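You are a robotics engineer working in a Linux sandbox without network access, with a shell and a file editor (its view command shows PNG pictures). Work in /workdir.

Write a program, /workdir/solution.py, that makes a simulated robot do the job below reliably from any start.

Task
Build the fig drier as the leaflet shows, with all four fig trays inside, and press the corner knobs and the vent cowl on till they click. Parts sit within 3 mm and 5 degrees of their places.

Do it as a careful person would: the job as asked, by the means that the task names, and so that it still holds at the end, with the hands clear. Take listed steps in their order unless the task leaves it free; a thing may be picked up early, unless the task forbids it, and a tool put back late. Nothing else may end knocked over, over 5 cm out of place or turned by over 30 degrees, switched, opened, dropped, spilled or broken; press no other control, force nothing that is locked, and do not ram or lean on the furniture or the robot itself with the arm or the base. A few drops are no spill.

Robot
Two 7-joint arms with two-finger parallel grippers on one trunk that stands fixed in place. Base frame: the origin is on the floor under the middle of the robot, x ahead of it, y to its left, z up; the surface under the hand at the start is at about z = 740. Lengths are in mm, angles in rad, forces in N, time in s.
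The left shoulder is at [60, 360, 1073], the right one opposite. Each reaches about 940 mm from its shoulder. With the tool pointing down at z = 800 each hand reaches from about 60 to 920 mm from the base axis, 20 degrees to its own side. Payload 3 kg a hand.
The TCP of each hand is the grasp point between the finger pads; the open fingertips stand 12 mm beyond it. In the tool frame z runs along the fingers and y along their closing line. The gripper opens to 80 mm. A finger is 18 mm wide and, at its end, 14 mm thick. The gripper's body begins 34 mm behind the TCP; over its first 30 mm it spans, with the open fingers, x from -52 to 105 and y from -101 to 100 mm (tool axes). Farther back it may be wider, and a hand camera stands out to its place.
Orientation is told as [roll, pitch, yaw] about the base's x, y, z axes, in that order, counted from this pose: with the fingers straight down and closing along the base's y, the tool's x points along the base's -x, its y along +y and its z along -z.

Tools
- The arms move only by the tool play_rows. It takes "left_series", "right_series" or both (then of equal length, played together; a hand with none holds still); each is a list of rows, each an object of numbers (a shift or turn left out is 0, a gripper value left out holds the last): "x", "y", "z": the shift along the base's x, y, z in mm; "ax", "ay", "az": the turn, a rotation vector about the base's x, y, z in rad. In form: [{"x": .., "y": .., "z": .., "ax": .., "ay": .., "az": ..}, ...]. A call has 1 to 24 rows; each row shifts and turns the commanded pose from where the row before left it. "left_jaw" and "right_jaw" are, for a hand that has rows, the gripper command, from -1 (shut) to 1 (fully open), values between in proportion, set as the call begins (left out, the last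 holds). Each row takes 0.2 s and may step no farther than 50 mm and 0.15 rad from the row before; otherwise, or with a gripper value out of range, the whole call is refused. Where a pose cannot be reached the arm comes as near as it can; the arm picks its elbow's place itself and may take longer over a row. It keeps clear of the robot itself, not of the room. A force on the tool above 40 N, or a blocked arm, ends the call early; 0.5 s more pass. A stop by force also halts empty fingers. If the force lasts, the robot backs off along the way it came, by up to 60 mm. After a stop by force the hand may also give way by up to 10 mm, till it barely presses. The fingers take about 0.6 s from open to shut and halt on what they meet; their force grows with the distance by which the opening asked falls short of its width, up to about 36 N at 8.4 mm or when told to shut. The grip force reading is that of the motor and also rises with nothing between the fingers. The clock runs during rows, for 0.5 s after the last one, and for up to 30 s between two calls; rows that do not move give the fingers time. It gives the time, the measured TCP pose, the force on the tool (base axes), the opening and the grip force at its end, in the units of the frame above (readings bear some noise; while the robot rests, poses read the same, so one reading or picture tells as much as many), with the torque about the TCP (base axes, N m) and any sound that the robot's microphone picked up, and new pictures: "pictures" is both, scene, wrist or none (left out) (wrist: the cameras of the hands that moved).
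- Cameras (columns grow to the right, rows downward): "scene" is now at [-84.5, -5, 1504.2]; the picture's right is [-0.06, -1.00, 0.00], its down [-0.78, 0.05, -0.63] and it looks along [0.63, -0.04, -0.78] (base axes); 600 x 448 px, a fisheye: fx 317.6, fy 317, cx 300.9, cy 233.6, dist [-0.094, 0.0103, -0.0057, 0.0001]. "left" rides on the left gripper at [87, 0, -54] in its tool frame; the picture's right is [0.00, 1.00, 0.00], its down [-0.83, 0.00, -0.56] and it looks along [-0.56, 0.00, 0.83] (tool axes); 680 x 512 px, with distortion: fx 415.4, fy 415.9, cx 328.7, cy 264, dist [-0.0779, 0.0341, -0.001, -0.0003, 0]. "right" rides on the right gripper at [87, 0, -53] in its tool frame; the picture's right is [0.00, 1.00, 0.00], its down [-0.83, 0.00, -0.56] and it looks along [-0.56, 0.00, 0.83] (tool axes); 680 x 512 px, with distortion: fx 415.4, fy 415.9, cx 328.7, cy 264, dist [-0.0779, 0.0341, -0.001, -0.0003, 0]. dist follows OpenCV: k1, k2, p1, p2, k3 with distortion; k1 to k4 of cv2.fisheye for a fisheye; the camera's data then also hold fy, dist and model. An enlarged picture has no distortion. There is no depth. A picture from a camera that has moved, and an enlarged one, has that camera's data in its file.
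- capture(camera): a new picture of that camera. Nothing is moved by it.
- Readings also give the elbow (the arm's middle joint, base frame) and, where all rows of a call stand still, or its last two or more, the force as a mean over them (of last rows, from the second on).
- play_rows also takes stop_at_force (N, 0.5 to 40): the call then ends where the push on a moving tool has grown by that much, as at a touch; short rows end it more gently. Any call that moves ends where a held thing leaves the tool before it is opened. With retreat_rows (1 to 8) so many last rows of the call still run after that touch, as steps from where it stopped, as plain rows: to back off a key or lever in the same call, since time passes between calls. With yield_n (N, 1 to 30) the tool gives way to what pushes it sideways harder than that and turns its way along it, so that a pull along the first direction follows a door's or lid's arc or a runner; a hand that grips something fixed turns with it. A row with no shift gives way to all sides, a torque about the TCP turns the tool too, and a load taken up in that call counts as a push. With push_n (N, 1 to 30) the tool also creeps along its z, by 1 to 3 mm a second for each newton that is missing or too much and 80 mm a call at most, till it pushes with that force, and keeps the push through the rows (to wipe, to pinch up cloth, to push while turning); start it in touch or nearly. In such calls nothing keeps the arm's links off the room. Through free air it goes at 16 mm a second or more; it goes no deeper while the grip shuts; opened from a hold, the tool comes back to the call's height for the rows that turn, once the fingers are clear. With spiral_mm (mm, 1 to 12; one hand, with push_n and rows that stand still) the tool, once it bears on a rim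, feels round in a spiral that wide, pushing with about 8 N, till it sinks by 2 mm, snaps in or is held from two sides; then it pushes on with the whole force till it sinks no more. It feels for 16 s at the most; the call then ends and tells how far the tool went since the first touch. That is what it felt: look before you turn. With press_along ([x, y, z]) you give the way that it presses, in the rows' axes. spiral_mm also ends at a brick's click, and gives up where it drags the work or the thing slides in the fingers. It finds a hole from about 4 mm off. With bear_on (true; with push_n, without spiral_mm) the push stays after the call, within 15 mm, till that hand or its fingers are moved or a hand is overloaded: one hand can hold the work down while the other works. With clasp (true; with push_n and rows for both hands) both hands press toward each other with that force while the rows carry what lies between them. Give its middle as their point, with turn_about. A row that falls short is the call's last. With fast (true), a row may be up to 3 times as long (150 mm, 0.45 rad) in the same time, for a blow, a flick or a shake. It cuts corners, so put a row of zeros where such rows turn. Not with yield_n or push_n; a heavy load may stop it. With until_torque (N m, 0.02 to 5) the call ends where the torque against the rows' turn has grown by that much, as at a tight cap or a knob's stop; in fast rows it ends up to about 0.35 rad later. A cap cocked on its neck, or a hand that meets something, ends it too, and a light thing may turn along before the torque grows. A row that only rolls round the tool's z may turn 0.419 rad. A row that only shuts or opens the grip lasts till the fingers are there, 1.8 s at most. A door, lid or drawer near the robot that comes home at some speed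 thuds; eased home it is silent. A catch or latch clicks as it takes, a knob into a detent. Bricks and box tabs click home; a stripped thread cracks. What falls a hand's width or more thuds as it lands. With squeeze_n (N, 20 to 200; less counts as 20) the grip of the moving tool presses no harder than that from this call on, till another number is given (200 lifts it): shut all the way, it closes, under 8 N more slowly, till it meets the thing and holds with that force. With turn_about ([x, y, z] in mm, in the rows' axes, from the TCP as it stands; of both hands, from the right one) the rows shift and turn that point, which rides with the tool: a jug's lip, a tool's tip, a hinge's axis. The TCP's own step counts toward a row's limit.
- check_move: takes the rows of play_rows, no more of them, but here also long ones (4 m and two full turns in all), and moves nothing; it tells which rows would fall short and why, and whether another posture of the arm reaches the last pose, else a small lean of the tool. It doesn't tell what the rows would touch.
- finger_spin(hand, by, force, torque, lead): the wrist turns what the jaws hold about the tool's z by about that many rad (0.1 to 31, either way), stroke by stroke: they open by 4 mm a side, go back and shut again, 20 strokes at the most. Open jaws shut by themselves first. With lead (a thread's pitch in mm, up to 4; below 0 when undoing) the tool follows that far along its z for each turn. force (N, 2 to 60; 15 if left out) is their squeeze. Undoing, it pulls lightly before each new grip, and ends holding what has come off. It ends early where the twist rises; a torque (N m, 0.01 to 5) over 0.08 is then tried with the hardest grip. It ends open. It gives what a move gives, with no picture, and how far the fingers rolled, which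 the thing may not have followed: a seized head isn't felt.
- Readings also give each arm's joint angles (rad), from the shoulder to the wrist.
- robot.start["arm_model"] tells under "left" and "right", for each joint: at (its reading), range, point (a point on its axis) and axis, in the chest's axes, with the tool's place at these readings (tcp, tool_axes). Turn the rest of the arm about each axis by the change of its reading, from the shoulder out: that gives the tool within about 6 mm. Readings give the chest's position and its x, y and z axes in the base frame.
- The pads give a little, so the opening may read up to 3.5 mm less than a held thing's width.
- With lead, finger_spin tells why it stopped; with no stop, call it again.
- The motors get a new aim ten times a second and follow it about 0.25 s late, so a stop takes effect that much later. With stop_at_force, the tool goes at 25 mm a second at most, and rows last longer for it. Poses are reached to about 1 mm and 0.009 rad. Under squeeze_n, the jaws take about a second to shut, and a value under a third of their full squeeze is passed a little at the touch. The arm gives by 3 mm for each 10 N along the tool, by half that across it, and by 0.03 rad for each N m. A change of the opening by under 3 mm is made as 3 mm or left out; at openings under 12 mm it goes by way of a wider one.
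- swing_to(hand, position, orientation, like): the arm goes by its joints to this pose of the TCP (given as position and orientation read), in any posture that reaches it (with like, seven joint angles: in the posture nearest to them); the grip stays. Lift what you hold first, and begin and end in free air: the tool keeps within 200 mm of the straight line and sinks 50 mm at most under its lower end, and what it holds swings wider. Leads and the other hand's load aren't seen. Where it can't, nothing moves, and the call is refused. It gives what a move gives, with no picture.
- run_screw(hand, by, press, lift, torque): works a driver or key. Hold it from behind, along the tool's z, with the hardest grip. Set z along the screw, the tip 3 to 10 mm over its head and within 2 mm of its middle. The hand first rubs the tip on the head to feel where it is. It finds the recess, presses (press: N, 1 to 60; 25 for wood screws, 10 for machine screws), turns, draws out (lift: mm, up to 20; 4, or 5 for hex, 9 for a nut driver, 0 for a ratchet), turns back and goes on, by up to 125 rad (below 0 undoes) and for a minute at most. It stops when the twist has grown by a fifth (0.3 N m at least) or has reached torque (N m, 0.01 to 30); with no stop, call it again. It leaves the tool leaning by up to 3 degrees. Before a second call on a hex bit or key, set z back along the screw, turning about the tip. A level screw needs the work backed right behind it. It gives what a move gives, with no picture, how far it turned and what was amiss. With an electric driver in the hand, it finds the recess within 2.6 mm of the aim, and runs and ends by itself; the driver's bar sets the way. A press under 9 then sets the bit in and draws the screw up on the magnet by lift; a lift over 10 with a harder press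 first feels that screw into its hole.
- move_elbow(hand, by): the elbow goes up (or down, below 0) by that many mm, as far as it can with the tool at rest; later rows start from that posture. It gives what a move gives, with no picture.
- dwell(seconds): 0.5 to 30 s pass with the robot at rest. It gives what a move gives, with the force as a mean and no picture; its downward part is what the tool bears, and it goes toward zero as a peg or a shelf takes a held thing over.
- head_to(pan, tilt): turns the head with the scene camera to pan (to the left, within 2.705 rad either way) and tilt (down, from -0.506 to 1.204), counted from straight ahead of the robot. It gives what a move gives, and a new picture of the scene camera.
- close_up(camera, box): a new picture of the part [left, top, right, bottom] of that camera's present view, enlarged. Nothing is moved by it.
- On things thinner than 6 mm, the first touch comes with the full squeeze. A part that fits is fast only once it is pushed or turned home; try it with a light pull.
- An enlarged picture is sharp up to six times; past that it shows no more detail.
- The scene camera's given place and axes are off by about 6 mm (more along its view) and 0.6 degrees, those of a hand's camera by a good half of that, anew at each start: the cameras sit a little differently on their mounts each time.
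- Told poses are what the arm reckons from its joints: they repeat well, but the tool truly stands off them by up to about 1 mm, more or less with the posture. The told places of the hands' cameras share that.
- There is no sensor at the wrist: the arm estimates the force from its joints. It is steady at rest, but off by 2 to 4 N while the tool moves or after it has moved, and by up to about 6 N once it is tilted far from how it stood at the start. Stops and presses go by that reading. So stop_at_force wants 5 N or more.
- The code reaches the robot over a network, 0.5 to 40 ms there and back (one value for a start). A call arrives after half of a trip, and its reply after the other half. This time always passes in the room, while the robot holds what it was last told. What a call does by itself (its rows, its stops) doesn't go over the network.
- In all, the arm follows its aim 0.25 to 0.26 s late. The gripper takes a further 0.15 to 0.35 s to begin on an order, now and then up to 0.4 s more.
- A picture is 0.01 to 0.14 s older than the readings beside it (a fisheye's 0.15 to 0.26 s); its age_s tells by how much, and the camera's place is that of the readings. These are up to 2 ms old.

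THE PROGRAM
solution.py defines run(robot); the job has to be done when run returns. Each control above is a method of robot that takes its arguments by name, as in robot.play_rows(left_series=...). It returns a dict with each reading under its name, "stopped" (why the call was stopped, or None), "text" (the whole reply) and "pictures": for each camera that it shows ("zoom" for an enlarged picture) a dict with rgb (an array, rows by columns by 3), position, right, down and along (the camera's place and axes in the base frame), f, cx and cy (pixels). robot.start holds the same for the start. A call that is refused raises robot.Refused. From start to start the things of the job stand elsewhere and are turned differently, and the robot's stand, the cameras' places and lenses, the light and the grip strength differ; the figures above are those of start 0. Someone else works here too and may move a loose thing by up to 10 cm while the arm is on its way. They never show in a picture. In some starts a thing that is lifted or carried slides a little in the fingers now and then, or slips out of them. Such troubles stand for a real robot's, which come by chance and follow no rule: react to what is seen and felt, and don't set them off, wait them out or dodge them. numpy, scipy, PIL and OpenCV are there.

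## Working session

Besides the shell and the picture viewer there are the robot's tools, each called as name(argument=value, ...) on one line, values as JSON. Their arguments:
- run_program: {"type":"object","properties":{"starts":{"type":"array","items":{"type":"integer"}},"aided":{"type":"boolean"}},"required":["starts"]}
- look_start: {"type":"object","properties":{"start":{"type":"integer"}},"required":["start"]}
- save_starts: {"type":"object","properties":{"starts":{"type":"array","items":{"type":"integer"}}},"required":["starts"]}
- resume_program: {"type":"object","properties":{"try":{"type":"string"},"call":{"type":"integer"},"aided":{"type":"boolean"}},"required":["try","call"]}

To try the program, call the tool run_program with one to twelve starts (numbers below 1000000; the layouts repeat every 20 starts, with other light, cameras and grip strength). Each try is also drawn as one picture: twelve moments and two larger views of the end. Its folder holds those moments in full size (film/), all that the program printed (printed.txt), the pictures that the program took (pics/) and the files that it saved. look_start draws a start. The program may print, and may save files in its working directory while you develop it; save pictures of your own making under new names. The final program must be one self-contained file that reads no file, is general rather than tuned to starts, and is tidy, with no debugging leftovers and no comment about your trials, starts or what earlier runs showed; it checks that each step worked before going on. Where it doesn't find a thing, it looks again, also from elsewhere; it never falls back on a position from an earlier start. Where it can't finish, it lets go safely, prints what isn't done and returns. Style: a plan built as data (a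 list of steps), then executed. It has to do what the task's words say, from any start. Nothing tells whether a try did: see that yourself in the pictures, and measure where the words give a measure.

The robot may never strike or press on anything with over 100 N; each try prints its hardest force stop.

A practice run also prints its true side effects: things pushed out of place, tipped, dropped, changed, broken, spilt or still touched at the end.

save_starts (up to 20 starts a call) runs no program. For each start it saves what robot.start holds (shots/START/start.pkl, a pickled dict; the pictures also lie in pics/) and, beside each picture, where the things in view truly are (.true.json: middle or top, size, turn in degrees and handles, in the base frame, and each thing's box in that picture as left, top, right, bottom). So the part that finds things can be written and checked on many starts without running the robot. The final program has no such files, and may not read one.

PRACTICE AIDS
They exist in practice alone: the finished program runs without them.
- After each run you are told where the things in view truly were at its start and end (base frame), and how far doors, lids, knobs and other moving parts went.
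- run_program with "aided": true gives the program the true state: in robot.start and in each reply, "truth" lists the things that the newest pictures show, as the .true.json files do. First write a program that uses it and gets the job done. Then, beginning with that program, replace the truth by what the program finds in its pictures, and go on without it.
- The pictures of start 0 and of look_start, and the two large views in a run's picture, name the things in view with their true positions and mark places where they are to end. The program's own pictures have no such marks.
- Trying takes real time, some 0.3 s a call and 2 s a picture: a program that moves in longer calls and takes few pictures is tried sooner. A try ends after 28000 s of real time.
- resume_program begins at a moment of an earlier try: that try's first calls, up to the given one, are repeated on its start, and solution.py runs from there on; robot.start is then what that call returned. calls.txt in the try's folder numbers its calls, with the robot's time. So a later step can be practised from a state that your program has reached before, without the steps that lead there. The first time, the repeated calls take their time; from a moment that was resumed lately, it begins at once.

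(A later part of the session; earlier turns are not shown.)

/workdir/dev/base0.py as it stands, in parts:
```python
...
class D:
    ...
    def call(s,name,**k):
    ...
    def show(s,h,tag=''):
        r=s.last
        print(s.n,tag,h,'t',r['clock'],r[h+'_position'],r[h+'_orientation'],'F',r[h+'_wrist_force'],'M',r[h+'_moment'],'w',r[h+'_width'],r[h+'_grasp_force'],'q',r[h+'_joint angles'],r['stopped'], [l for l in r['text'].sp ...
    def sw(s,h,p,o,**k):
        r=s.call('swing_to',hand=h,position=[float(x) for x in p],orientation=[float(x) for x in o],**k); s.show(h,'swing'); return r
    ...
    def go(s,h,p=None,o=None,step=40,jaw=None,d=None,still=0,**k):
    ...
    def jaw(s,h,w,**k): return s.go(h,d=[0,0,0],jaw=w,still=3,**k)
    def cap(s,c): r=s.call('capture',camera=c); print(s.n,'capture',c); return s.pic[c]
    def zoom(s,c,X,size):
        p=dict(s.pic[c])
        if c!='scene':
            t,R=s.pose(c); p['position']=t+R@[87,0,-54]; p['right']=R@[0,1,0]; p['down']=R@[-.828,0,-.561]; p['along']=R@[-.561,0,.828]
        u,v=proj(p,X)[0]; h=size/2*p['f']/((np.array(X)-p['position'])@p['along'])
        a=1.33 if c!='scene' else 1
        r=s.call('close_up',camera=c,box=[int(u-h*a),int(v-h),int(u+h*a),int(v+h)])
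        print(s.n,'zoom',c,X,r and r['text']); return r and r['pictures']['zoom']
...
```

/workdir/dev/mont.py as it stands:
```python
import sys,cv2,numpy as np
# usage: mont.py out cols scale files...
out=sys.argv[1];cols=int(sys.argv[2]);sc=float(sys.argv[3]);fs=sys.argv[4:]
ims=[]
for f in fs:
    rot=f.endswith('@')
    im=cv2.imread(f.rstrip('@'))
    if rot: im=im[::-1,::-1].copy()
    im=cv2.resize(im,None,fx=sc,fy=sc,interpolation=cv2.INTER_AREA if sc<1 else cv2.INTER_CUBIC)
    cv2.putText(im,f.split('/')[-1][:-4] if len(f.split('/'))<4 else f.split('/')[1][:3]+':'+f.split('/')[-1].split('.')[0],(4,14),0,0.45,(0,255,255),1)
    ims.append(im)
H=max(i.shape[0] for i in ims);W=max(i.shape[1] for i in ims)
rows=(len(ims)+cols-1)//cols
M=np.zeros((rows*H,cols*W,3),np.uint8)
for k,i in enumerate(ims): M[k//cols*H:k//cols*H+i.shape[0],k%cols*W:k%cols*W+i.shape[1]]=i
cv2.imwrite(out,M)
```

```bash
cd /workdir && P=runs/005_start0/pics; python3 dev/mont.py pics/m.png 2 1 $P/003_zoom.png@ $P/004_zoom.png@ $P/007_zoom.png@ $P/012_zoom.png@ ; python3 dev/mont.py pics/m2.png 2 1 $P/013_zoom.png@ $P/016_zoom.png@ $P/017_zoom.png@ $P/018_zoom.png@;  python3 dev/mont.py pics/m3.png 3 0.75 $P/022_zoom.png@ $P/023_zoom.png@ $P/025_zoom.png@ $P/026_zoom.png@ $P/030_zoom.png@ $P/031_zoom.png@ $P/035_zoom.png@ $P/038_zoom.png@ $P/039_zoom.png@
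```

```text
(no output)
```

View /workdir/pics/m.png

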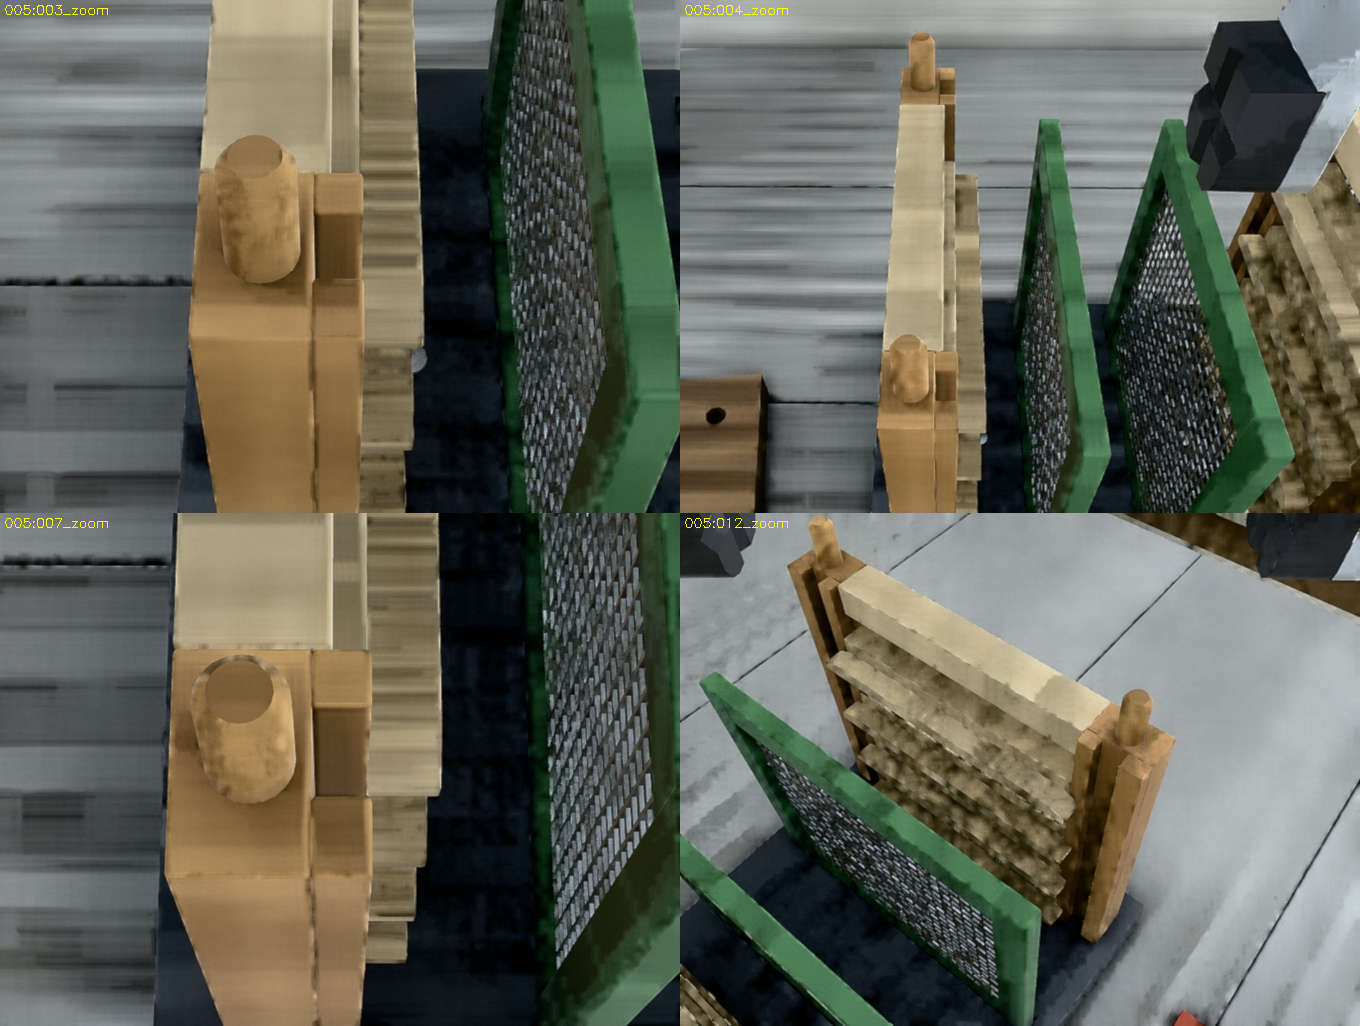

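View /workdir/pics/m2.png

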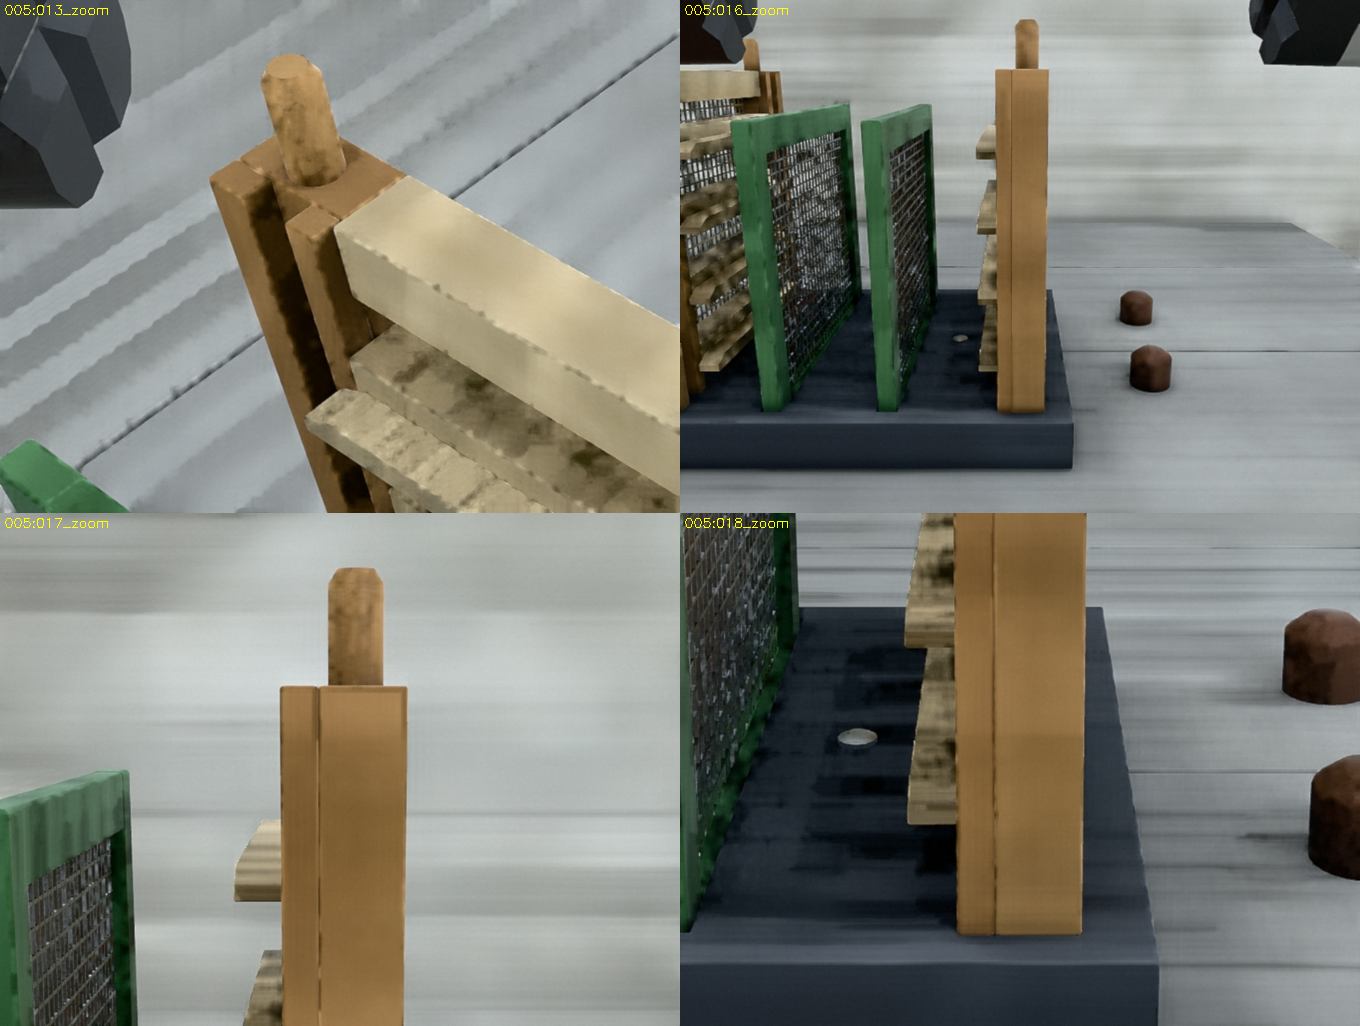

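View /workdir/pics/m3.png

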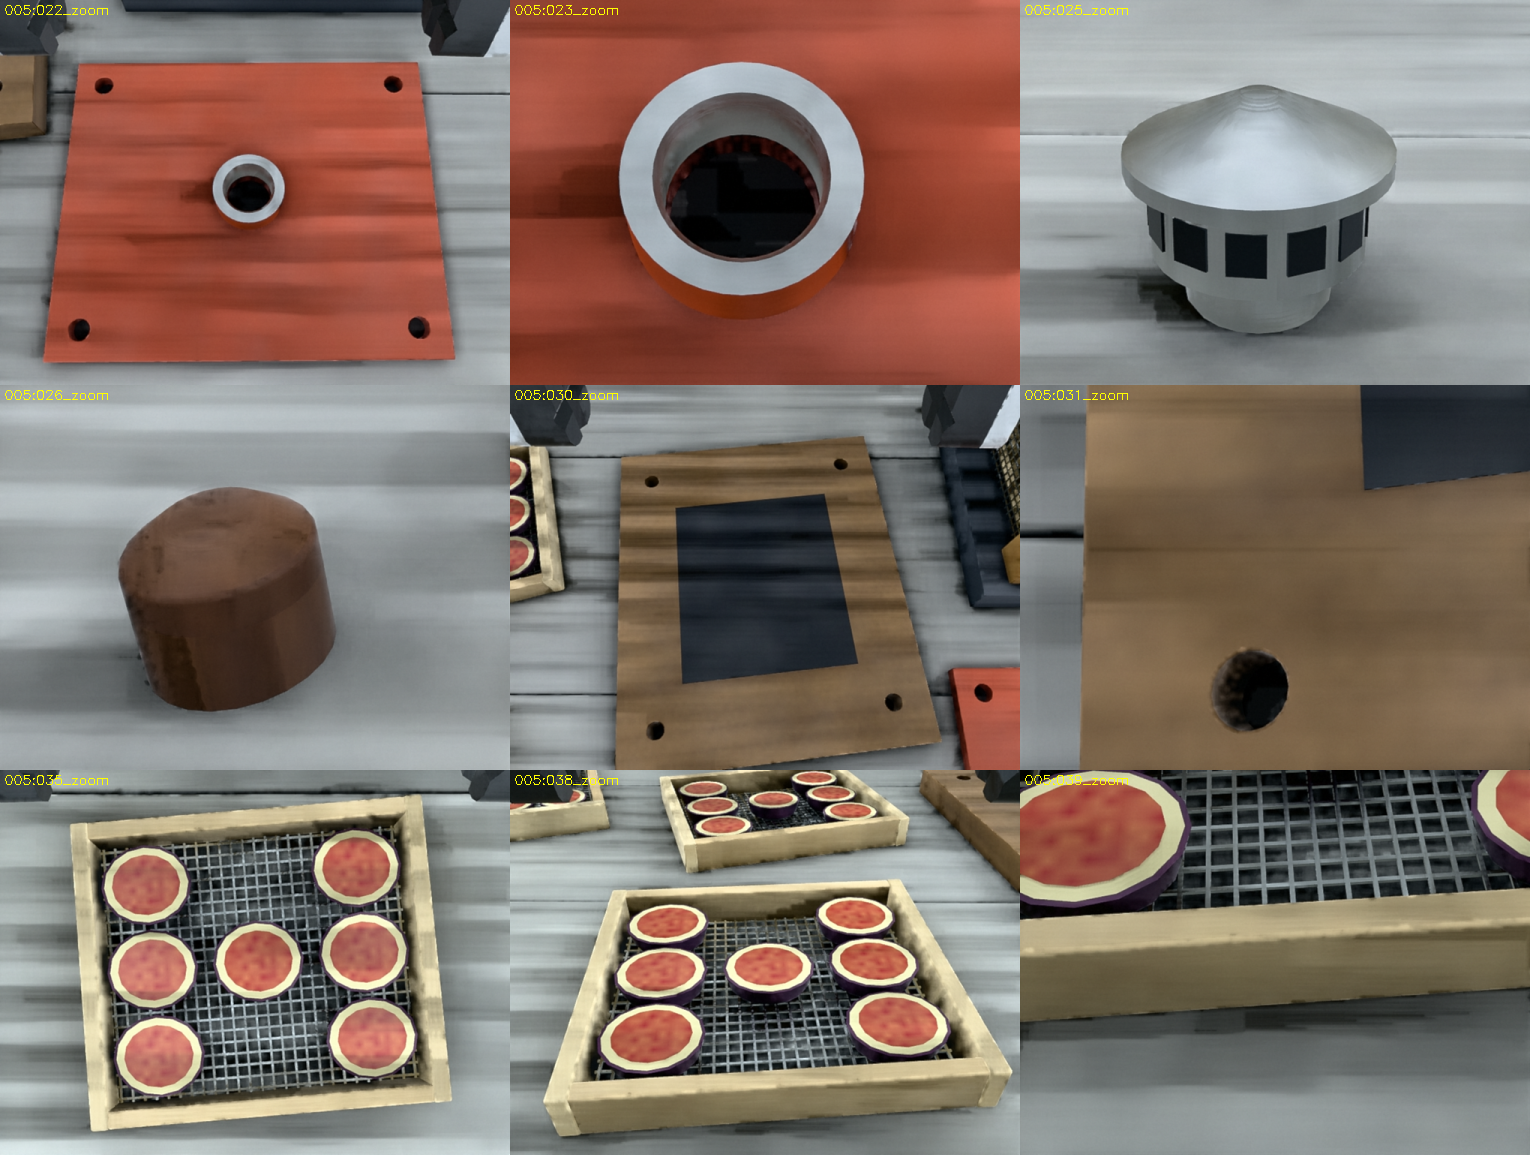

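```bash
cd /workdir && cat > dev/exp.py <<'EOF'
def run(robot):
    d=D(robot)
    # gripper shape
    d.sw('right',[520,-200,1050],[0,0,0])
    d.sw('left',[480,170,1120],[0,-0.9,-1.5708])
    d.cap('left')
    d.zoom('left',[490,-200,1090],220)
    d.go('right',None,[0,0,1.5708])
    d.zoom('left',[520,-200,1090],220)
    d.zoom('left',[560,-200,1060],70)
    d.jaw('right',0)
    d.zoom('left',[520,-200,1060],70)
    d.go('right',None,[0,0,0],jaw=60)
    d.zoom('left',[520,-170,1060],70)
    d.sw('left',[450,400,1050],[0,0,0])
    # drag
    d.go('right',[720,-70,800],[0,0,0],jaw=80)
    d.go('right',[720,-70,780],[0,0,0])
    d.go('right',d=[0,0,-20],stop_at_force=6)
    d.go('right',d=[0,0,0],still=4,push_n=15)
    d.go('right',d=[-50,0,0],step=8,push_n=15)
    r=d.go('right',d=[0,0,80],pictures='scene')
    print([t for t in r['truth'] if 'base' in t['name']])
    d.go('right',d=[0,0,100])
    # frame
    d.go('right',[835,-391.5,950],[0,0,0],jaw=44)
    d.go('right',[835,-391.5,898],[0,0,0])
    d.go('right',[835,-391.5,898],[0,0,0],pictures='wrist')
    d.jaw('right',0,pictures='wrist')
    d.go('right',d=[0,0,40],step=5,pictures='wrist')
    d.go('right',[800,-391.5,1080],[0,0,0])
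    d.go('right',[560,-200,1080],[0,0,0],pictures='wrist')
    d.sw('left',[560,60,1050],[0,-0.9,-1.5708])
    d.zoom('left',[560,-200,1010],200)
    d.zoom('left',[630,-200,945],60)
    d.zoom('left',[630,-200,1070],70)
    d.call('dwell',seconds=1);d.show('right')
EOF
cat dev/base0.py dev/exp.py > solution.py
```

```text
(no output)
```

run_program(starts=[0], aided=true)

```text
start 0: the program ran to its end; ended at 42 s after 31 calls; force stops 0; side effects: drier side r is still touched; picture: runs/006_start0/film.png
truly, at the start (base frame, mm): drier base middle [759.0, -65.0, 749.0], turned 7.0 degrees; side frame middle [835.0, -236.0, 835.0], turned 90.0 degrees; side frame middle [835.0, -384.0, 835.0], turned -90.0 degrees; fly screen middle [835.0, -280.0, 815.0], turned 0.0 degrees; fly screen middle [835.0, -330.0, 815.0], turned 0.0 degrees; fig tray middle [616.0, 154.0, 749.0], turned -85.0 degrees; fig tray middle [615.0, 377.0, 749.0], turned 173.0 degrees; fig tray middle [798.0, 152.0, 749.0], turned 106.0 degrees; fig tray middle [828.0, 343.0, 749.0], turned -160.0 degrees; drier roof middle [623.0, -284.0, 752.0], turned -89.0 degrees; corner knob middle [552.0, -106.0, 750.0], turned -34.0 degrees; corner knob middle [921.0, -467.0, 750.0], turned 43.0 degrees; corner knob middle [580.0, -500.0, 750.0], turned 2.0 degrees; corner knob middle [827.0, -459.0, 750.0], turned 3.0 degrees; vent cowl middle [624.0, -561.0, 758.0], turned 54.0 degrees
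truly, at the end (base frame, mm): drier base middle [712.0, -65.0, 749.0], turned 6.0 degrees; side frame middle [835.0, -236.0, 835.0], turned 90.0 degrees; side frame middle [559.0, -194.0, 1016.0], turned -90.0 degrees; fly screen middle [835.0, -280.0, 815.0], turned 0.0 degrees; fly screen middle [835.0, -330.0, 815.0], turned 0.0 degrees; fig tray middle [616.0, 154.0, 749.0], turned -85.0 degrees; fig tray middle [615.0, 377.0, 749.0], turned 173.0 degrees; fig tray middle [798.0, 152.0, 749.0], turned 106.0 degrees; fig tray middle [828.0, 343.0, 749.0], turned -160.0 degrees; drier roof middle [623.0, -284.0, 752.0], turned -89.0 degrees; corner knob middle [921.0, -467.0, 750.0], turned 43.0 degrees; corner knob middle [580.0, -500.0, 750.0], turned 2.0 degrees; corner knob middle [827.0, -459.0, 750.0], turned 3.0 degrees; vent cowl middle [624.0, -561.0, 758.0], turned 54.0 degrees
.6 [673.7, -69.1, 770.6] [0.0, -0.006, 0.004] F [3.8, 0.3, 12.9] M [-0.07, 0.05, 0.09] w 79.7 0.1 q [0.272, 0.834, 0.188, 1.648, -0.227, 0.675, 0.574] None []
18 go right t 23.7 [669.8, -70.4, 841.8] [0.002, 0.002, 0.004] F [-0.2, 1.4, 1.5] M [-0.17, 0.02, -0.04] w 80.0 0.1 q [0.253, 0.688, 0.216, 1.698, -0.194, 0.777, 0.555] None []
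[{'name': 'drier base', 'centre': [712.0, -65.0, 749.0], 'size': [216.0, 180.0, 18.0], 'yaw': 6.0, 'tilt': 0, 'foot_top_z': [740.0, 758.0]}]
19 go right t 24.8 [669.7, -70.0, 942.0] [0.002, 0.002, 0.004] F [-2.0, 1.3, 0.6] M [-0.32, -0.16, -0.06] w 80.0 0.1 q [0.236, 0.529, 0.243, 1.679, -0.147, 0.953, 0.529] None []
20 go right t 27.3 [835.1, -390.5, 950.2] [0.004, 0.004, 0.005] F [-0.4, 2.3, 1.1] M [-0.33, 0.05, 0.11] w 44.2 0.1 q [-0.11, 0.901, 0.12, 1.007, -0.096, 1.241, -0.007] None []
21 go right t 28.4 [835.0, -391.9, 897.5] [-0.009, -0.002, -0.003] F [-1.5, 1.3, 1.2] M [-0.15, -0.17, 0.12] w 44.2 0.0 q [-0.105, 0.946, 0.108, 1.065, -0.106, 1.134, 0.007] None []
22 go right t 29.1 [835.0, -391.4, 898.5] [0.0, -0.003, -0.003] F [-0.6, 2.0, 1.8] M [-0.31, -0.06, 0.04] w 44.2 0.1 q [-0.108, 0.944, 0.112, 1.065, -0.099, 1.134, 0.003] None []
23 go right t 31.0 [835.0, -391.2, 898.5] [0.002, -0.003, -0.003] F [-0.5, 2.2, 1.9] M [-0.29, -0.07, 0.04] w 15.7 36.1 q [-0.108, 0.944, 0.113, 1.065, -0.099, 1.134, 0.003] None []
24 go right t 33.2 [835.2, -391.6, 938.3] [0.0, -0.003, -0.003] F [-0.9, 1.7, 0.1] M [-0.3, -0.04, 0.03] w 15.7 35.9 q [-0.106, 0.904, 0.113, 1.033, -0.094, 1.206, 0.0] None []
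25 go right t 35.2 [800.5, -391.3, 1080.1] [0.0, -0.003, -0.003] F [0.0, 2.5, 0.9] M [-0.34, 0.16, 0.14] w 15.7 36.2 q [-0.117, 0.668, 0.119, 1.075, -0.075, 1.398, -0.007] None []
26 go right t 37.4 [559.5, -200.4, 1079.0] [0.002, 0.002, 0.002] F [-0.7, -0.5, 2.0] M [0.02, -0.14, 0.12] w 15.7 35.8 q [0.045, -0.077, 0.26, 2.135, 0.024, 1.082, 0.29] None []
27 swing left t 40.4 [559.8, 59.8, 1050.1] [0.002, -0.901, -1.571] F [1.4, -0.2, 1.9] M [0.31, -0.02, -0.1] w 80.0 0.1 q [2.075, -1.265, -1.541, 2.251, -0.759, 0.618, -0.724] None []
28 zoom left [560, -200, 1010] 2.15 times; it has an f, cx and cy of its own
29 zoom left [630, -200, 945] 7.26 times; it has an f, cx and cy of its own
30 zoom left [630, -200, 1070] 6.03 times; it has an f, cx and cy of its own
31  right t 42.0 [559.7, -200.4, 1079.5] [0.002, 0.002, 0.002] F [-1.3, 0.5, 0.9] M [-0.02, 0.04, 0.16] w 15.7 36.3 q [0.044, -0.077, 0.258, 2.133, 0.024, 1.084, 0.288] None []
```

```bash
cd /workdir && P=runs/006_start0/pics; ls $P/*.png | xargs -n1 basename | tr '\n' ' '; sed -n 12,18p runs/006_start0/printed.txt | cut -c1-330;  python3 dev/mont.py pics/m.png 3 0.75 $(ls $P/*_zoom.png | head -5 | sed 's/$/@/') $P/003_left.png@; python3 dev/mont.py pics/m2.png 3 0.75  $(ls $P/0[2-9]*_right.png | tail -3| sed 's/$/@/') $(ls $P/*_zoom.png | tail -3 | sed 's/$/@/')
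```

```text
000_left.png 000_right.png 000_scene.png 003_left.png 004_zoom.png 007_zoom.png 008_zoom.png 010_zoom.png 012_zoom.png 021_scene.png 025_right.png 027_right.png 028_right.png 031_right.png 034_zoom.png 035_zoom.png 036_zoom.png 12 swing left t 14.7 [450.0, 400.0, 1050.0] [0.0, -0.002, 0.004] F [-0.7, -0.4, -1.0] M [0.02, -0.1, 0.01] w 80.0 0.0 q [0.646, -0.595, -0.703, 2.573, -0.424, 1.082, 0.246] None []
13 go right t 17.1 [719.7, -70.5, 799.7] [0.002, -0.002, -0.002] F [-0.1, 0.5, 1.7] M [0.07, -0.03, 0.02] w 80.0 0.1 q [0.253, 0.894, 0.201, 1.443, -0.213, 0.822, 0.529] None []
14 go right t 17.9 [720.8, -70.1, 781.0] [0.003, 0.004, 0.005] F [-2.0, 0.7, 1.0] M [-0.18, -0.05, -0.05] w 80.0 0.1 q [0.257, 0.937, 0.199, 1.419, -0.215, 0.808, 0.518] None []
15 go right t 19.2 [720.2, -70.0, 770.7] [0.002, 0.004, 0.005] F [-1.2, 2.2, 4.8] M [-0.29, -0.08, 0.07] w 80.0 0.1 q [0.26, 0.956, 0.194, 1.412, -0.216, 0.798, 0.522] stopped in row 1 (right hand): the force on the tool changed by as much as was asked; the commanded pose now lies on the row's line, as far along as the tool got 
16 go right t 20.7 [720.6, -69.2, 770.6] [0.0, 0.0, 0.004] F [-6.5, 0.7, 15.8] M [-0.29, -0.08, 0.07] w 79.7 0.0 q [0.265, 0.958, 0.19, 1.408, -0.218, 0.794, 0.527] None []
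17 go right t 22.6 [673.7, -69.1, 770.6] [0.0, -0.006, 0.004] F [3.8, 0.3, 12.9] M [-0.07, 0.05, 0.09] w 79.7 0.1 q [0.272, 0.834, 0.188, 1.648, -0.227, 0.675, 0.574] None []
18 go right t 23.7 [669.8, -70.4, 841.8] [0.002, 0.002, 0.004] F [-0.2, 1.4, 1.5] M [-0.17, 0.02, -0.04] w 80.0 0.1 q [0.253, 0.688, 0.216, 1.698, -0.194, 0.777, 0.555] None []
```

View /workdir/pics/m.png

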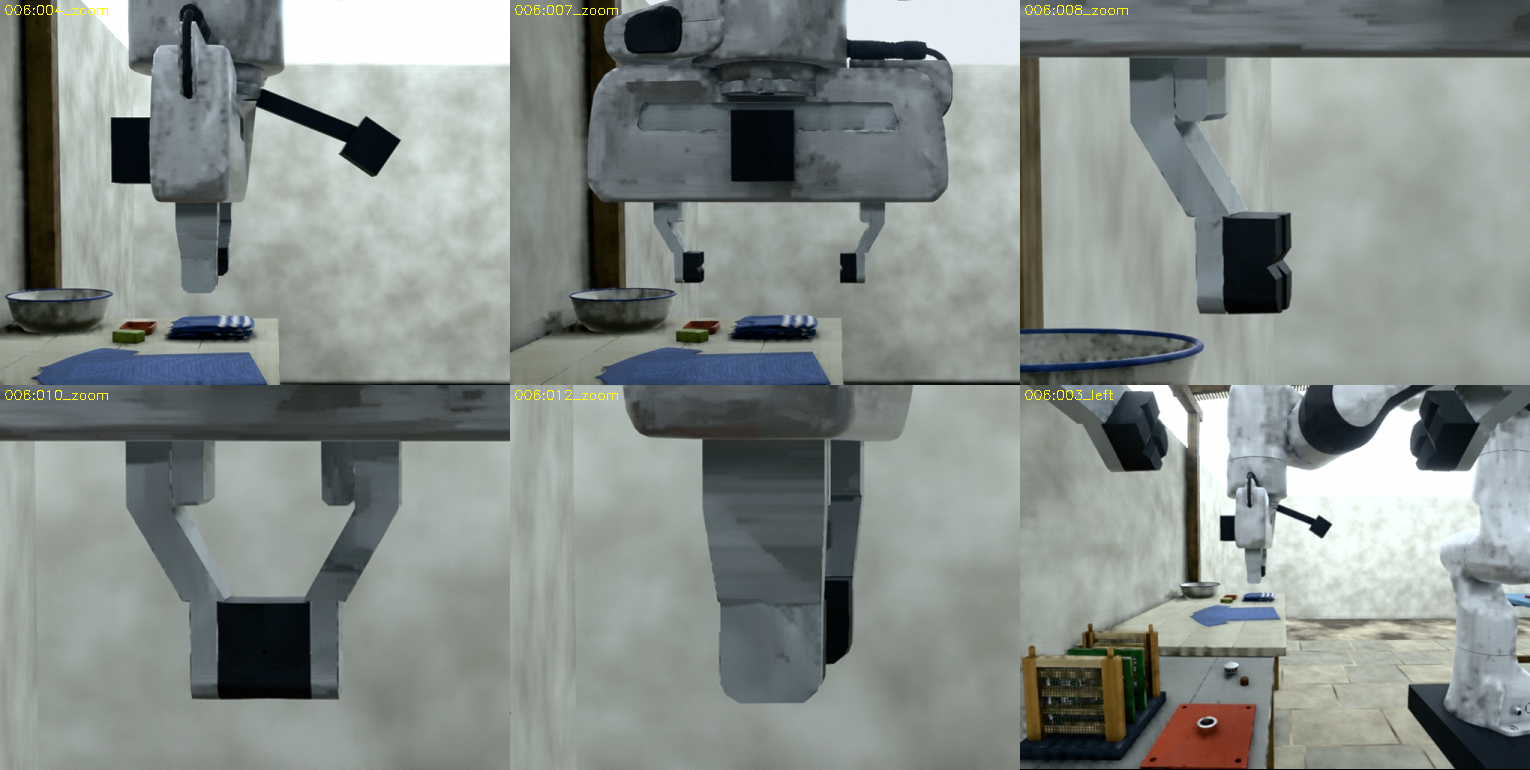

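View /workdir/pics/m2.png

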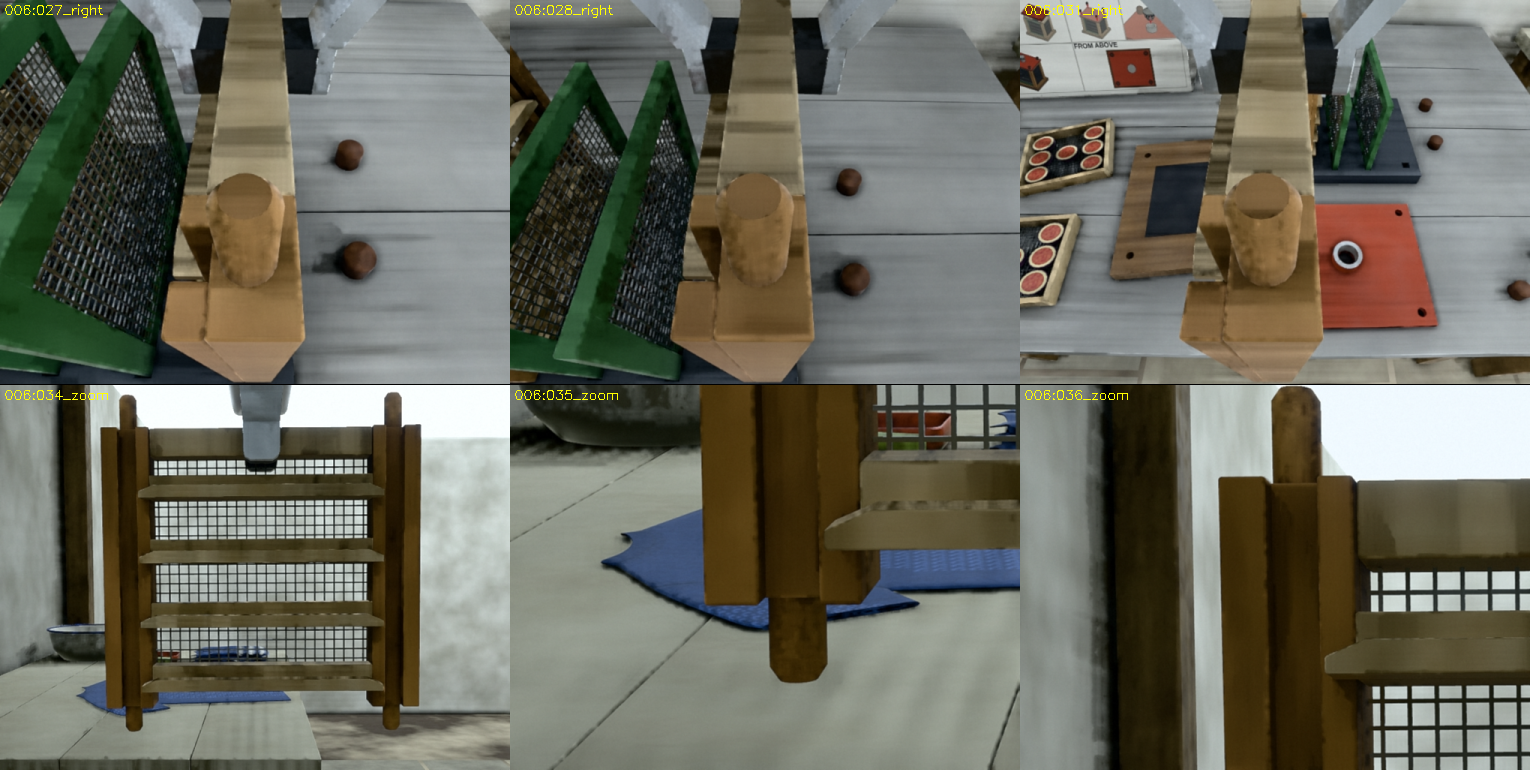

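```bash
cd /workdir && python3 dev/mont.py pics/m.png 5 0.45 $(for s in $(seq 0 19); do echo shots/$s/pics/000_right.png@; done); python3 - <<'EOF'
import pickle
for s in range(0,20,2):
    d=pickle.load(open(f'/workdir/shots/{s}/start.pkl','rb'))
    print(s,[(c,p['f'],p['cx'],p['cy'],list(map(float,p['dist'])),p['rgb'].shape,int(p['rgb'].mean())) for c,p in d['pictures'].items() if c!='left'], d['pictures']['right']['position']-d['right_position'])
EOF
```

```text
0 [('scene', 317.6, 300.9, 233.6, [-0.094, 0.0103, -0.0057, 0.0001], (448, 600, 3), 105), ('right', 415.4, 328.7, 264.0, [-0.0779, 0.0341, -0.001, -0.0003, 0.0], (512, 680, 3), 105)] [-86.5   0.8  53.1]
2 [('scene', 317.6, 300.9, 233.6, [-0.094, 0.0103, -0.0057, 0.0001], (448, 600, 3), 105), ('right', 415.4, 328.7, 264.0, [-0.0779, 0.0341, -0.001, -0.0003, 0.0], (512, 680, 3), 111)] [-88.    0.4  52.7]
4 [('scene', 317.6, 300.9, 233.6, [-0.094, 0.0103, -0.0057, 0.0001], (448, 600, 3), 121), ('right', 415.4, 328.7, 264.0, [-0.0779, 0.0341, -0.001, -0.0003, 0.0], (512, 680, 3), 120)] [-86.5  -0.5  52.9]
6 [('scene', 317.6, 300.9, 233.6, [-0.094, 0.0103, -0.0057, 0.0001], (448, 600, 3), 117), ('right', 415.4, 328.7, 264.0, [-0.0779, 0.0341, -0.001, -0.0003, 0.0], (512, 680, 3), 157)] [-87.9   0.1  52.9]
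8 [('scene', 317.6, 300.9, 233.6, [-0.094, 0.0103, -0.0057, 0.0001], (448, 600, 3), 115), ('right', 415.4, 328.7, 264.0, [-0.0779, 0.0341, -0.001, -0.0003, 0.0], (512, 680, 3), 132)] [-85.5  -0.5  53. ]
10 [('scene', 317.6, 300.9, 233.6, [-0.094, 0.0103, -0.0057, 0.0001], (448, 600, 3), 74), ('right', 415.4, 328.7, 264.0, [-0.0779, 0.0341, -0.001, -0.0003, 0.0], (512, 680, 3), 128)] [-85.6   0.2  52.9]
12 [('scene', 317.6, 300.9, 233.6, [-0.094, 0.0103, -0.0057, 0.0001], (448, 600, 3), 94), ('right', 415.4, 328.7, 264.0, [-0.0779, 0.0341, -0.001, -0.0003, 0.0], (512, 680, 3), 142)] [-85.8   0.   53.1]
14 [('scene', 317.6, 300.9, 233.6, [-0.094, 0.0103, -0.0057, 0.0001], (448, 600, 3), 73), ('right', 415.4, 328.7, 264.0, [-0.0779, 0.0341, -0.001, -0.0003, 0.0], (512, 680, 3), 155)] [-85.3   0.4  52.7]
16 [('scene', 317.6, 300.9, 233.6, [-0.094, 0.0103, -0.0057, 0.0001], (448, 600, 3), 135), ('right', 415.4, 328.7, 264.0, [-0.0779, 0.0341, -0.001, -0.0003, 0.0], (512, 680, 3), 139)] [-85.8   0.1  53.1]
18 [('scene', 317.6, 300.9, 233.6, [-0.094, 0.0103, -0.0057, 0.0001], (448, 600, 3), 112), ('right', 415.4, 328.7, 264.0, [-0.0779, 0.0341, -0.001, -0.0003, 0.0], (512, 680, 3), 124)] [-87.7   0.5  52.7]
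```

View /workdir/pics/m.png

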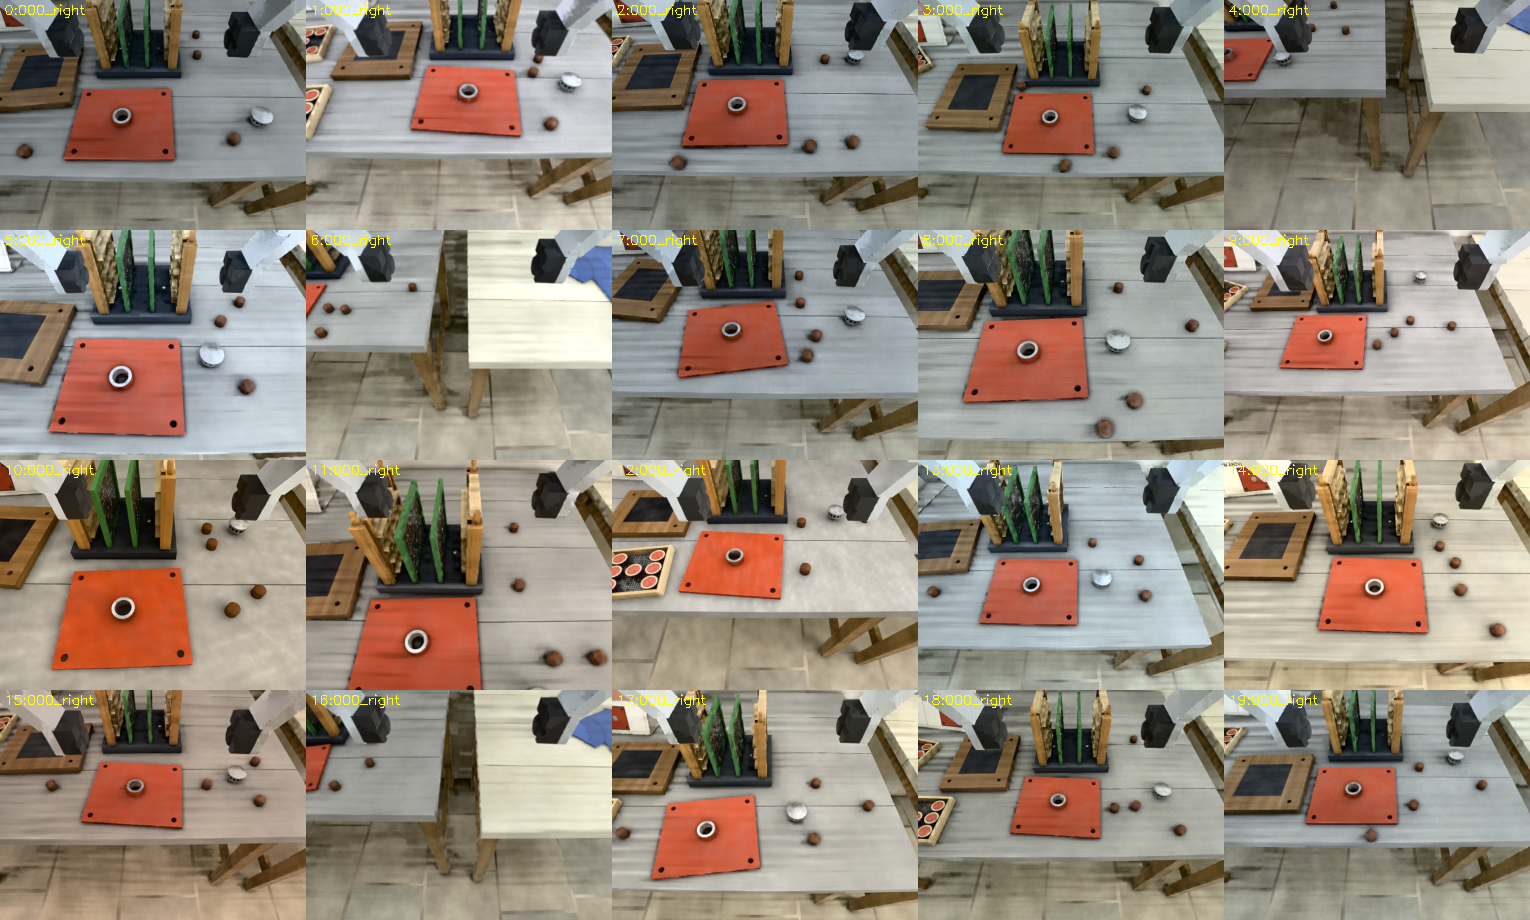

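```bash
cd /workdir && cat > dev/meas.py <<'EOF'
import numpy as np, cv2, json
from scipy.spatial.transform import Rotation as Rot
def load(path):
    p=json.load(open(path+'.json')); p['rgb']=cv2.imread(path+'.png')[...,::-1].copy()
    for k in ('position','right','down','along'): p[k]=np.array(p[k],float)
    return p
def cam(p,X,dl=np.zeros(6)):
    R=np.array([p['right'],p['down'],p['along']])
    c=Rot.from_rotvec(dl[3:]).apply((X-p['position'])@R.T)+dl[:3]
    x=c[:,:2]/c[:,2:]
    if 'dist' in p:
        k1,k2,p1,p2,k3=p['dist']; r2=(x**2).sum(1,keepdims=True); a,b=x[:,:1],x[:,1:]
        x=x*(1+k1*r2+k2*r2**2)+np.hstack([2*p1*a*b+p2*(r2+2*a*a),p1*(r2+2*b*b)+2*p2*a*b])
    return x*[p['f'],p.get('fy',p['f'])]+[p['cx'],p['cy']]
def box_edges(b,n=12):
    lo,hi=np.minimum(b[0],b[1]),np.maximum(b[0],b[1]);P=[];T=[]
    for a in range(3):
        i,j=(a+1)%3,(a+2)%3
        for u in (lo[i],hi[i]):
            for v in (lo[j],hi[j]):
                p=np.zeros((n,3));p[:,i]=u;p[:,j]=v;p[:,a]=lo[a]+(hi[a]-lo[a])*(np.arange(n)+1)/(n+1)
                P.append(p);T.append(np.tile(np.eye(3)[a],(n,1)))
    return np.vstack(P),np.vstack(T)
def circle(c,r,n=24):
    a=np.arange(n)*2*np.pi/n
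    return np.array(c)+r*np.c_[np.cos(a),np.sin(a),0*a],np.c_[-np.sin(a),np.cos(a),0*a]
def hidden(P,eye,boxes):
    h=np.zeros(len(P),bool);d=P-eye;d[np.abs(d)<1e-9]=1e-9
    for b in boxes:
        lo,hi=np.minimum(b[0],b[1])+.03,np.maximum(b[0],b[1])-.03
        t1,t2=(lo-eye)/d,(hi-eye)/d
        a,bb=np.minimum(t1,t2).max(1),np.maximum(t1,t2).min(1)
        h|=(a<bb)&(a<1)&(bb>0)
    return h
def build(m,eye):
    P=[];T=[]
    for b in m.get('boxes',[]): p,t=box_edges(np.array(b,float),m.get('n',12));P.append(p);T.append(t)
    for c,r in m.get('circles',[]): p,t=circle(c,r);P.append(p);T.append(t)
    for (x,y),z0,z1,r in m.get('cyls',[]):
        v=eye[:2]-[x,y];D=np.linalg.norm(v);a0=np.arctan2(v[1],v[0]);da=np.arccos(r/D)
        for s in (1,-1):
            z=np.linspace(z0,z1,10)[1:-1]
            P.append(np.c_[0*z+x+r*np.cos(a0+s*da),0*z+y+r*np.sin(a0+s*da),z]);T.append(np.tile([0,0,1.],(8,1)))
    return np.vstack(P),np.vstack(T)
def search(img,uv,n,rng):
    s=np.arange(-rng-1.5,rng+1.51,.5);t=np.c_[-n[:,1],n[:,0]]
    pr=0
    for o in (-2,0,2):
        g=(uv+o*t)[:,None]+s[None,:,None]*n[:,None]
        pr=pr+cv2.remap(img,g[...,0].astype('f'),g[...,1].astype('f'),cv2.INTER_LINEAR,borderMode=cv2.BORDER_REPLICATE)/3
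    g=np.linalg.norm(pr[:,4:]-pr[:,:-4],axis=2);s=s[2:-2]
    k=np.argmax((g*np.exp(-.5*(s/rng)**2))[:,1:-1],1)+1;i=np.arange(len(k))
    a,b,c=g[i,k-1],g[i,k],g[i,k+1]
    off=s[k]+.25*np.clip((a-c)/np.minimum(a-2*b+c,-1e-6),-2,2)
    return off,b*((b>=a)&(b>=c))
def fit(model,par,free,shots,ranges=(3,2,1,.7,.5,.5),half=0.0):
    """shots: list of (pic, group); par holds g<group>_{x,y,z,a,b,c} poses"""
    def pose(p,g): return Rot.from_euler('xyz',[p[f'{g}_{k}'] for k in 'abc'],degrees=True).as_matrix(),np.array([p[f'{g}_{k}'] for k in 'xyz'])
    def uvs(p,pic,g):
        R,t=pose(p,g);eye=(pic['position']-t)@R;m=model(p);P,T=build(m,eye)
        return cam(pic,P@R.T+t),P,T,R,t,eye,m
    for rng in ranges:
        A=[];B=[];W=[];out=[]
        for pic,g in shots:
            img=cv2.GaussianBlur(pic['rgb'].astype('f'),(0,0),.8)
            uv,P,T,R,t,eye,m=uvs(par,pic,g)
            tt=cam(pic,(P+.01*T)@R.T+t)-uv;tt/=np.linalg.norm(tt,axis=1,keepdims=True)+1e-12;n=np.c_[-tt[:,1],tt[:,0]]
            H,Wd=img.shape[:2];dep=(P@R.T+t-pic['position'])@pic['along']
            ok=~hidden(P,eye,m.get('boxes',[])+m.get('occ',[]))&(uv>4).all(1)&(uv[:,0]<Wd-4)&(uv[:,1]<H-4)&(dep>5)
            k=pic['f']/np.median(dep[ok]);off,st=search(img,uv[ok],n[ok],max(2,round(rng*k)))
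            J=np.stack([((uvs({**par,f:par[f]+.01},pic,g)[0]-uv)*n).sum(1)[ok]/.01 for f in free],1)
            A.append(J/k);B.append(off/k);W.append(np.minimum(st/25,1)**2);out.append((pic,uv[ok],uv[ok]+off[:,None]*n[ok],st))
        A,B,W=np.vstack(A),np.concatenate(B),np.concatenate(W);x=np.zeros(len(free))
        for it in range(10):
            w=W/(1+((B-A@x)/(rng*(1 if it<3 else .3)))**2)**2
            x=np.linalg.solve(A.T@(A*w[:,None])+.05*np.eye(len(free)),A.T@(w*B))
        for f,v in zip(free,x): par[f]+=v
    sd=np.sqrt(np.diag(np.linalg.inv(A.T@(A*w[:,None])+1e-4*np.eye(len(free)))))*.2
    print(' '.join(f'{f}={par[f]:.2f}({e:.2f})' for f,e in zip(free,sd)))
    ims=[]
    for pic,uv,q,st in out:
        im=pic['rgb'][...,::-1].copy()
        for p,qq,s in zip(uv,q,st): cv2.circle(im,tuple(np.round(p*8).astype(int)),10,(0,255,0) if np.linalg.norm(p-qq)<1.3 and s>8 else (255,0,255),-1,cv2.LINE_AA,3)
        ims.append(cv2.resize(im[::-1,::-1],(680,512)))
    return ims
def G(g,x,y,z,c): return {f'{g}_{k}':float(v) for k,v in zip('xyzabc',(x,y,z,0,0,c))}
def F(g,ks='xyzabc'): return [f'{g}_{k}' for k in ks]
def save(ims,path='/workdir/pics/m.png',cols=2,sc=1):
    ims=list(ims)
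    while len(ims)%cols: ims.append(0*ims[0])
    cv2.imwrite(path,cv2.resize(np.vstack([np.hstack(ims[i:i+cols]) for i in range(0,len(ims),cols)]),None,fx=sc,fy=sc,interpolation=cv2.INTER_AREA))
EOF
cat > dev/m1.py <<'EOF'
import sys; sys.path.insert(0,'/workdir/dev')
from meas import *
L=lambda n:load('/workdir/runs/005_start0/pics/'+n)
def base(p): return dict(boxes=[[[-108,-90,-18],[108,90,0]],[[-p['px'],-p['py'],-1],[p['px'],p['py'],p['pz']]]],circles=[((a*p['hx'],b*p['hy'],0),p['r']) for a in (1,-1) for b in (1,-1)],n=25)
par=dict(px=60,py=45,pz=.3,hx=86,hy=69,r=4.5,**G('a',759,-65,758,7))
s=[(L('030_zoom'),'a'),(L('031_zoom'),'a')]
fit(base,par,F('a','xyz')+['a_c','px','py','hx','hy'],s,(8,6,5,4,3))
i1=fit(base,par,F('a')+['px','py','pz','hx','hy','r'],s)
def roof(p): return dict(boxes=[[[-100,-83,-p['t']],[100,83,0]]],circles=[((a*p['hx'],b*p['hy'],0),p['r']) for a in (1,-1) for b in (1,-1)]+[((0,0,p['h']),p['R']),((0,0,p['h']),p['Ri']),((0,0,0),p['R'])],n=25)
par=dict(t=8,hx=par['hx'],hy=par['hy'],r=5,h=16,R=17,Ri=12,**G('a',623,-284,748,-89))
s=[(L('022_zoom'),'a'),(L('023_zoom'),'a')]
fit(roof,par,F('a','xyz')+['a_c'],s,(8,6,5,4,3))
i2=fit(roof,par,F('a')+['hx','hy','r','h','R','Ri'],s)
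def tray(p): return dict(boxes=[[[s*70,-60.5,-18],[s*p['ix'],60.5,0]] for s in (1,-1)]+[[[-p['ix'],s*p['oy'],-18],[p['ix'],s*p['iy'],p['dz']]] for s in (1,-1)],circles=[((a*p['fx'],b*p['fy'],p['fz']),p['fr']) for a,b in [(0,0)]+[(a,b) for a in (1,-1) for b in (1,0,-1)]])
par=dict(ix=64,iy=54.5,oy=60.5,dz=0,fx=43,fy=35,fz=-3,fr=17,**G('a',616,154,758,-85),**G('b',616,154,758,-85))
s=[(L('035_zoom'),'a'),(L('038_zoom'),'b'),(L('039_zoom'),'b')]
fit(tray,par,F('a','xyzc')+F('b','xyzc'),s,(6,5,4,3))
i3=fit(tray,par,F('a')+F('b')+['ix','iy','oy','dz','fx','fy','fz','fr'],s)
save(i1+i2+i3[:2],cols=3,sc=.75)
EOF
python3 dev/m1.py
```

```text
a_x=756.43(0.03) a_y=-60.64(0.02) a_z=757.70(0.07) a_c=6.45(0.01) px=59.83(0.03) py=52.05(0.03) hx=83.79(0.04) hy=68.00(0.04)
a_x=756.46(0.04) a_y=-60.70(0.03) a_z=757.87(0.09) a_a=0.23(0.07) a_b=0.50(0.06) a_c=6.46(0.02) px=60.04(0.05) py=51.97(0.04) pz=0.66(0.12) hx=84.05(0.05) hy=68.07(0.05) r=4.84(0.03)
a_x=620.26(0.02) a_y=-279.84(0.02) a_z=747.92(0.05) a_c=-89.64(0.01)
a_x=620.47(0.04) a_y=-279.95(0.03) a_z=748.01(0.07) a_a=-0.49(0.06) a_b=0.12(0.04) a_c=-89.62(0.02) hx=84.08(0.05) hy=68.08(0.05) r=5.27(0.03) h=16.96(0.19) R=17.96(0.04) Ri=13.07(0.04)
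a_x=616.39(0.02) a_y=153.13(0.02) a_z=761.17(0.06) a_c=-85.26(0.02) b_x=614.18(0.03) b_y=152.88(0.02) b_z=760.17(0.03) b_c=-85.33(0.02)
a_x=616.49(0.04) a_y=153.12(0.04) a_z=762.77(0.08) a_a=-0.39(0.13) a_b=-0.18(0.08) a_c=-85.17(0.02) b_x=613.25(0.05) b_y=153.09(0.03) b_z=761.45(0.06) b_a=-0.32(0.04) b_b=-0.17(0.05) b_c=-85.43(0.03) ix=63.18(0.03) iy=53.75(0.04) oy=60.42(0.05) dz=-0.40(0.07) fx=42.01(0.05) fy=34.13(0.06) fz=-2.74(0.08) fr=15.98(0.03)
```

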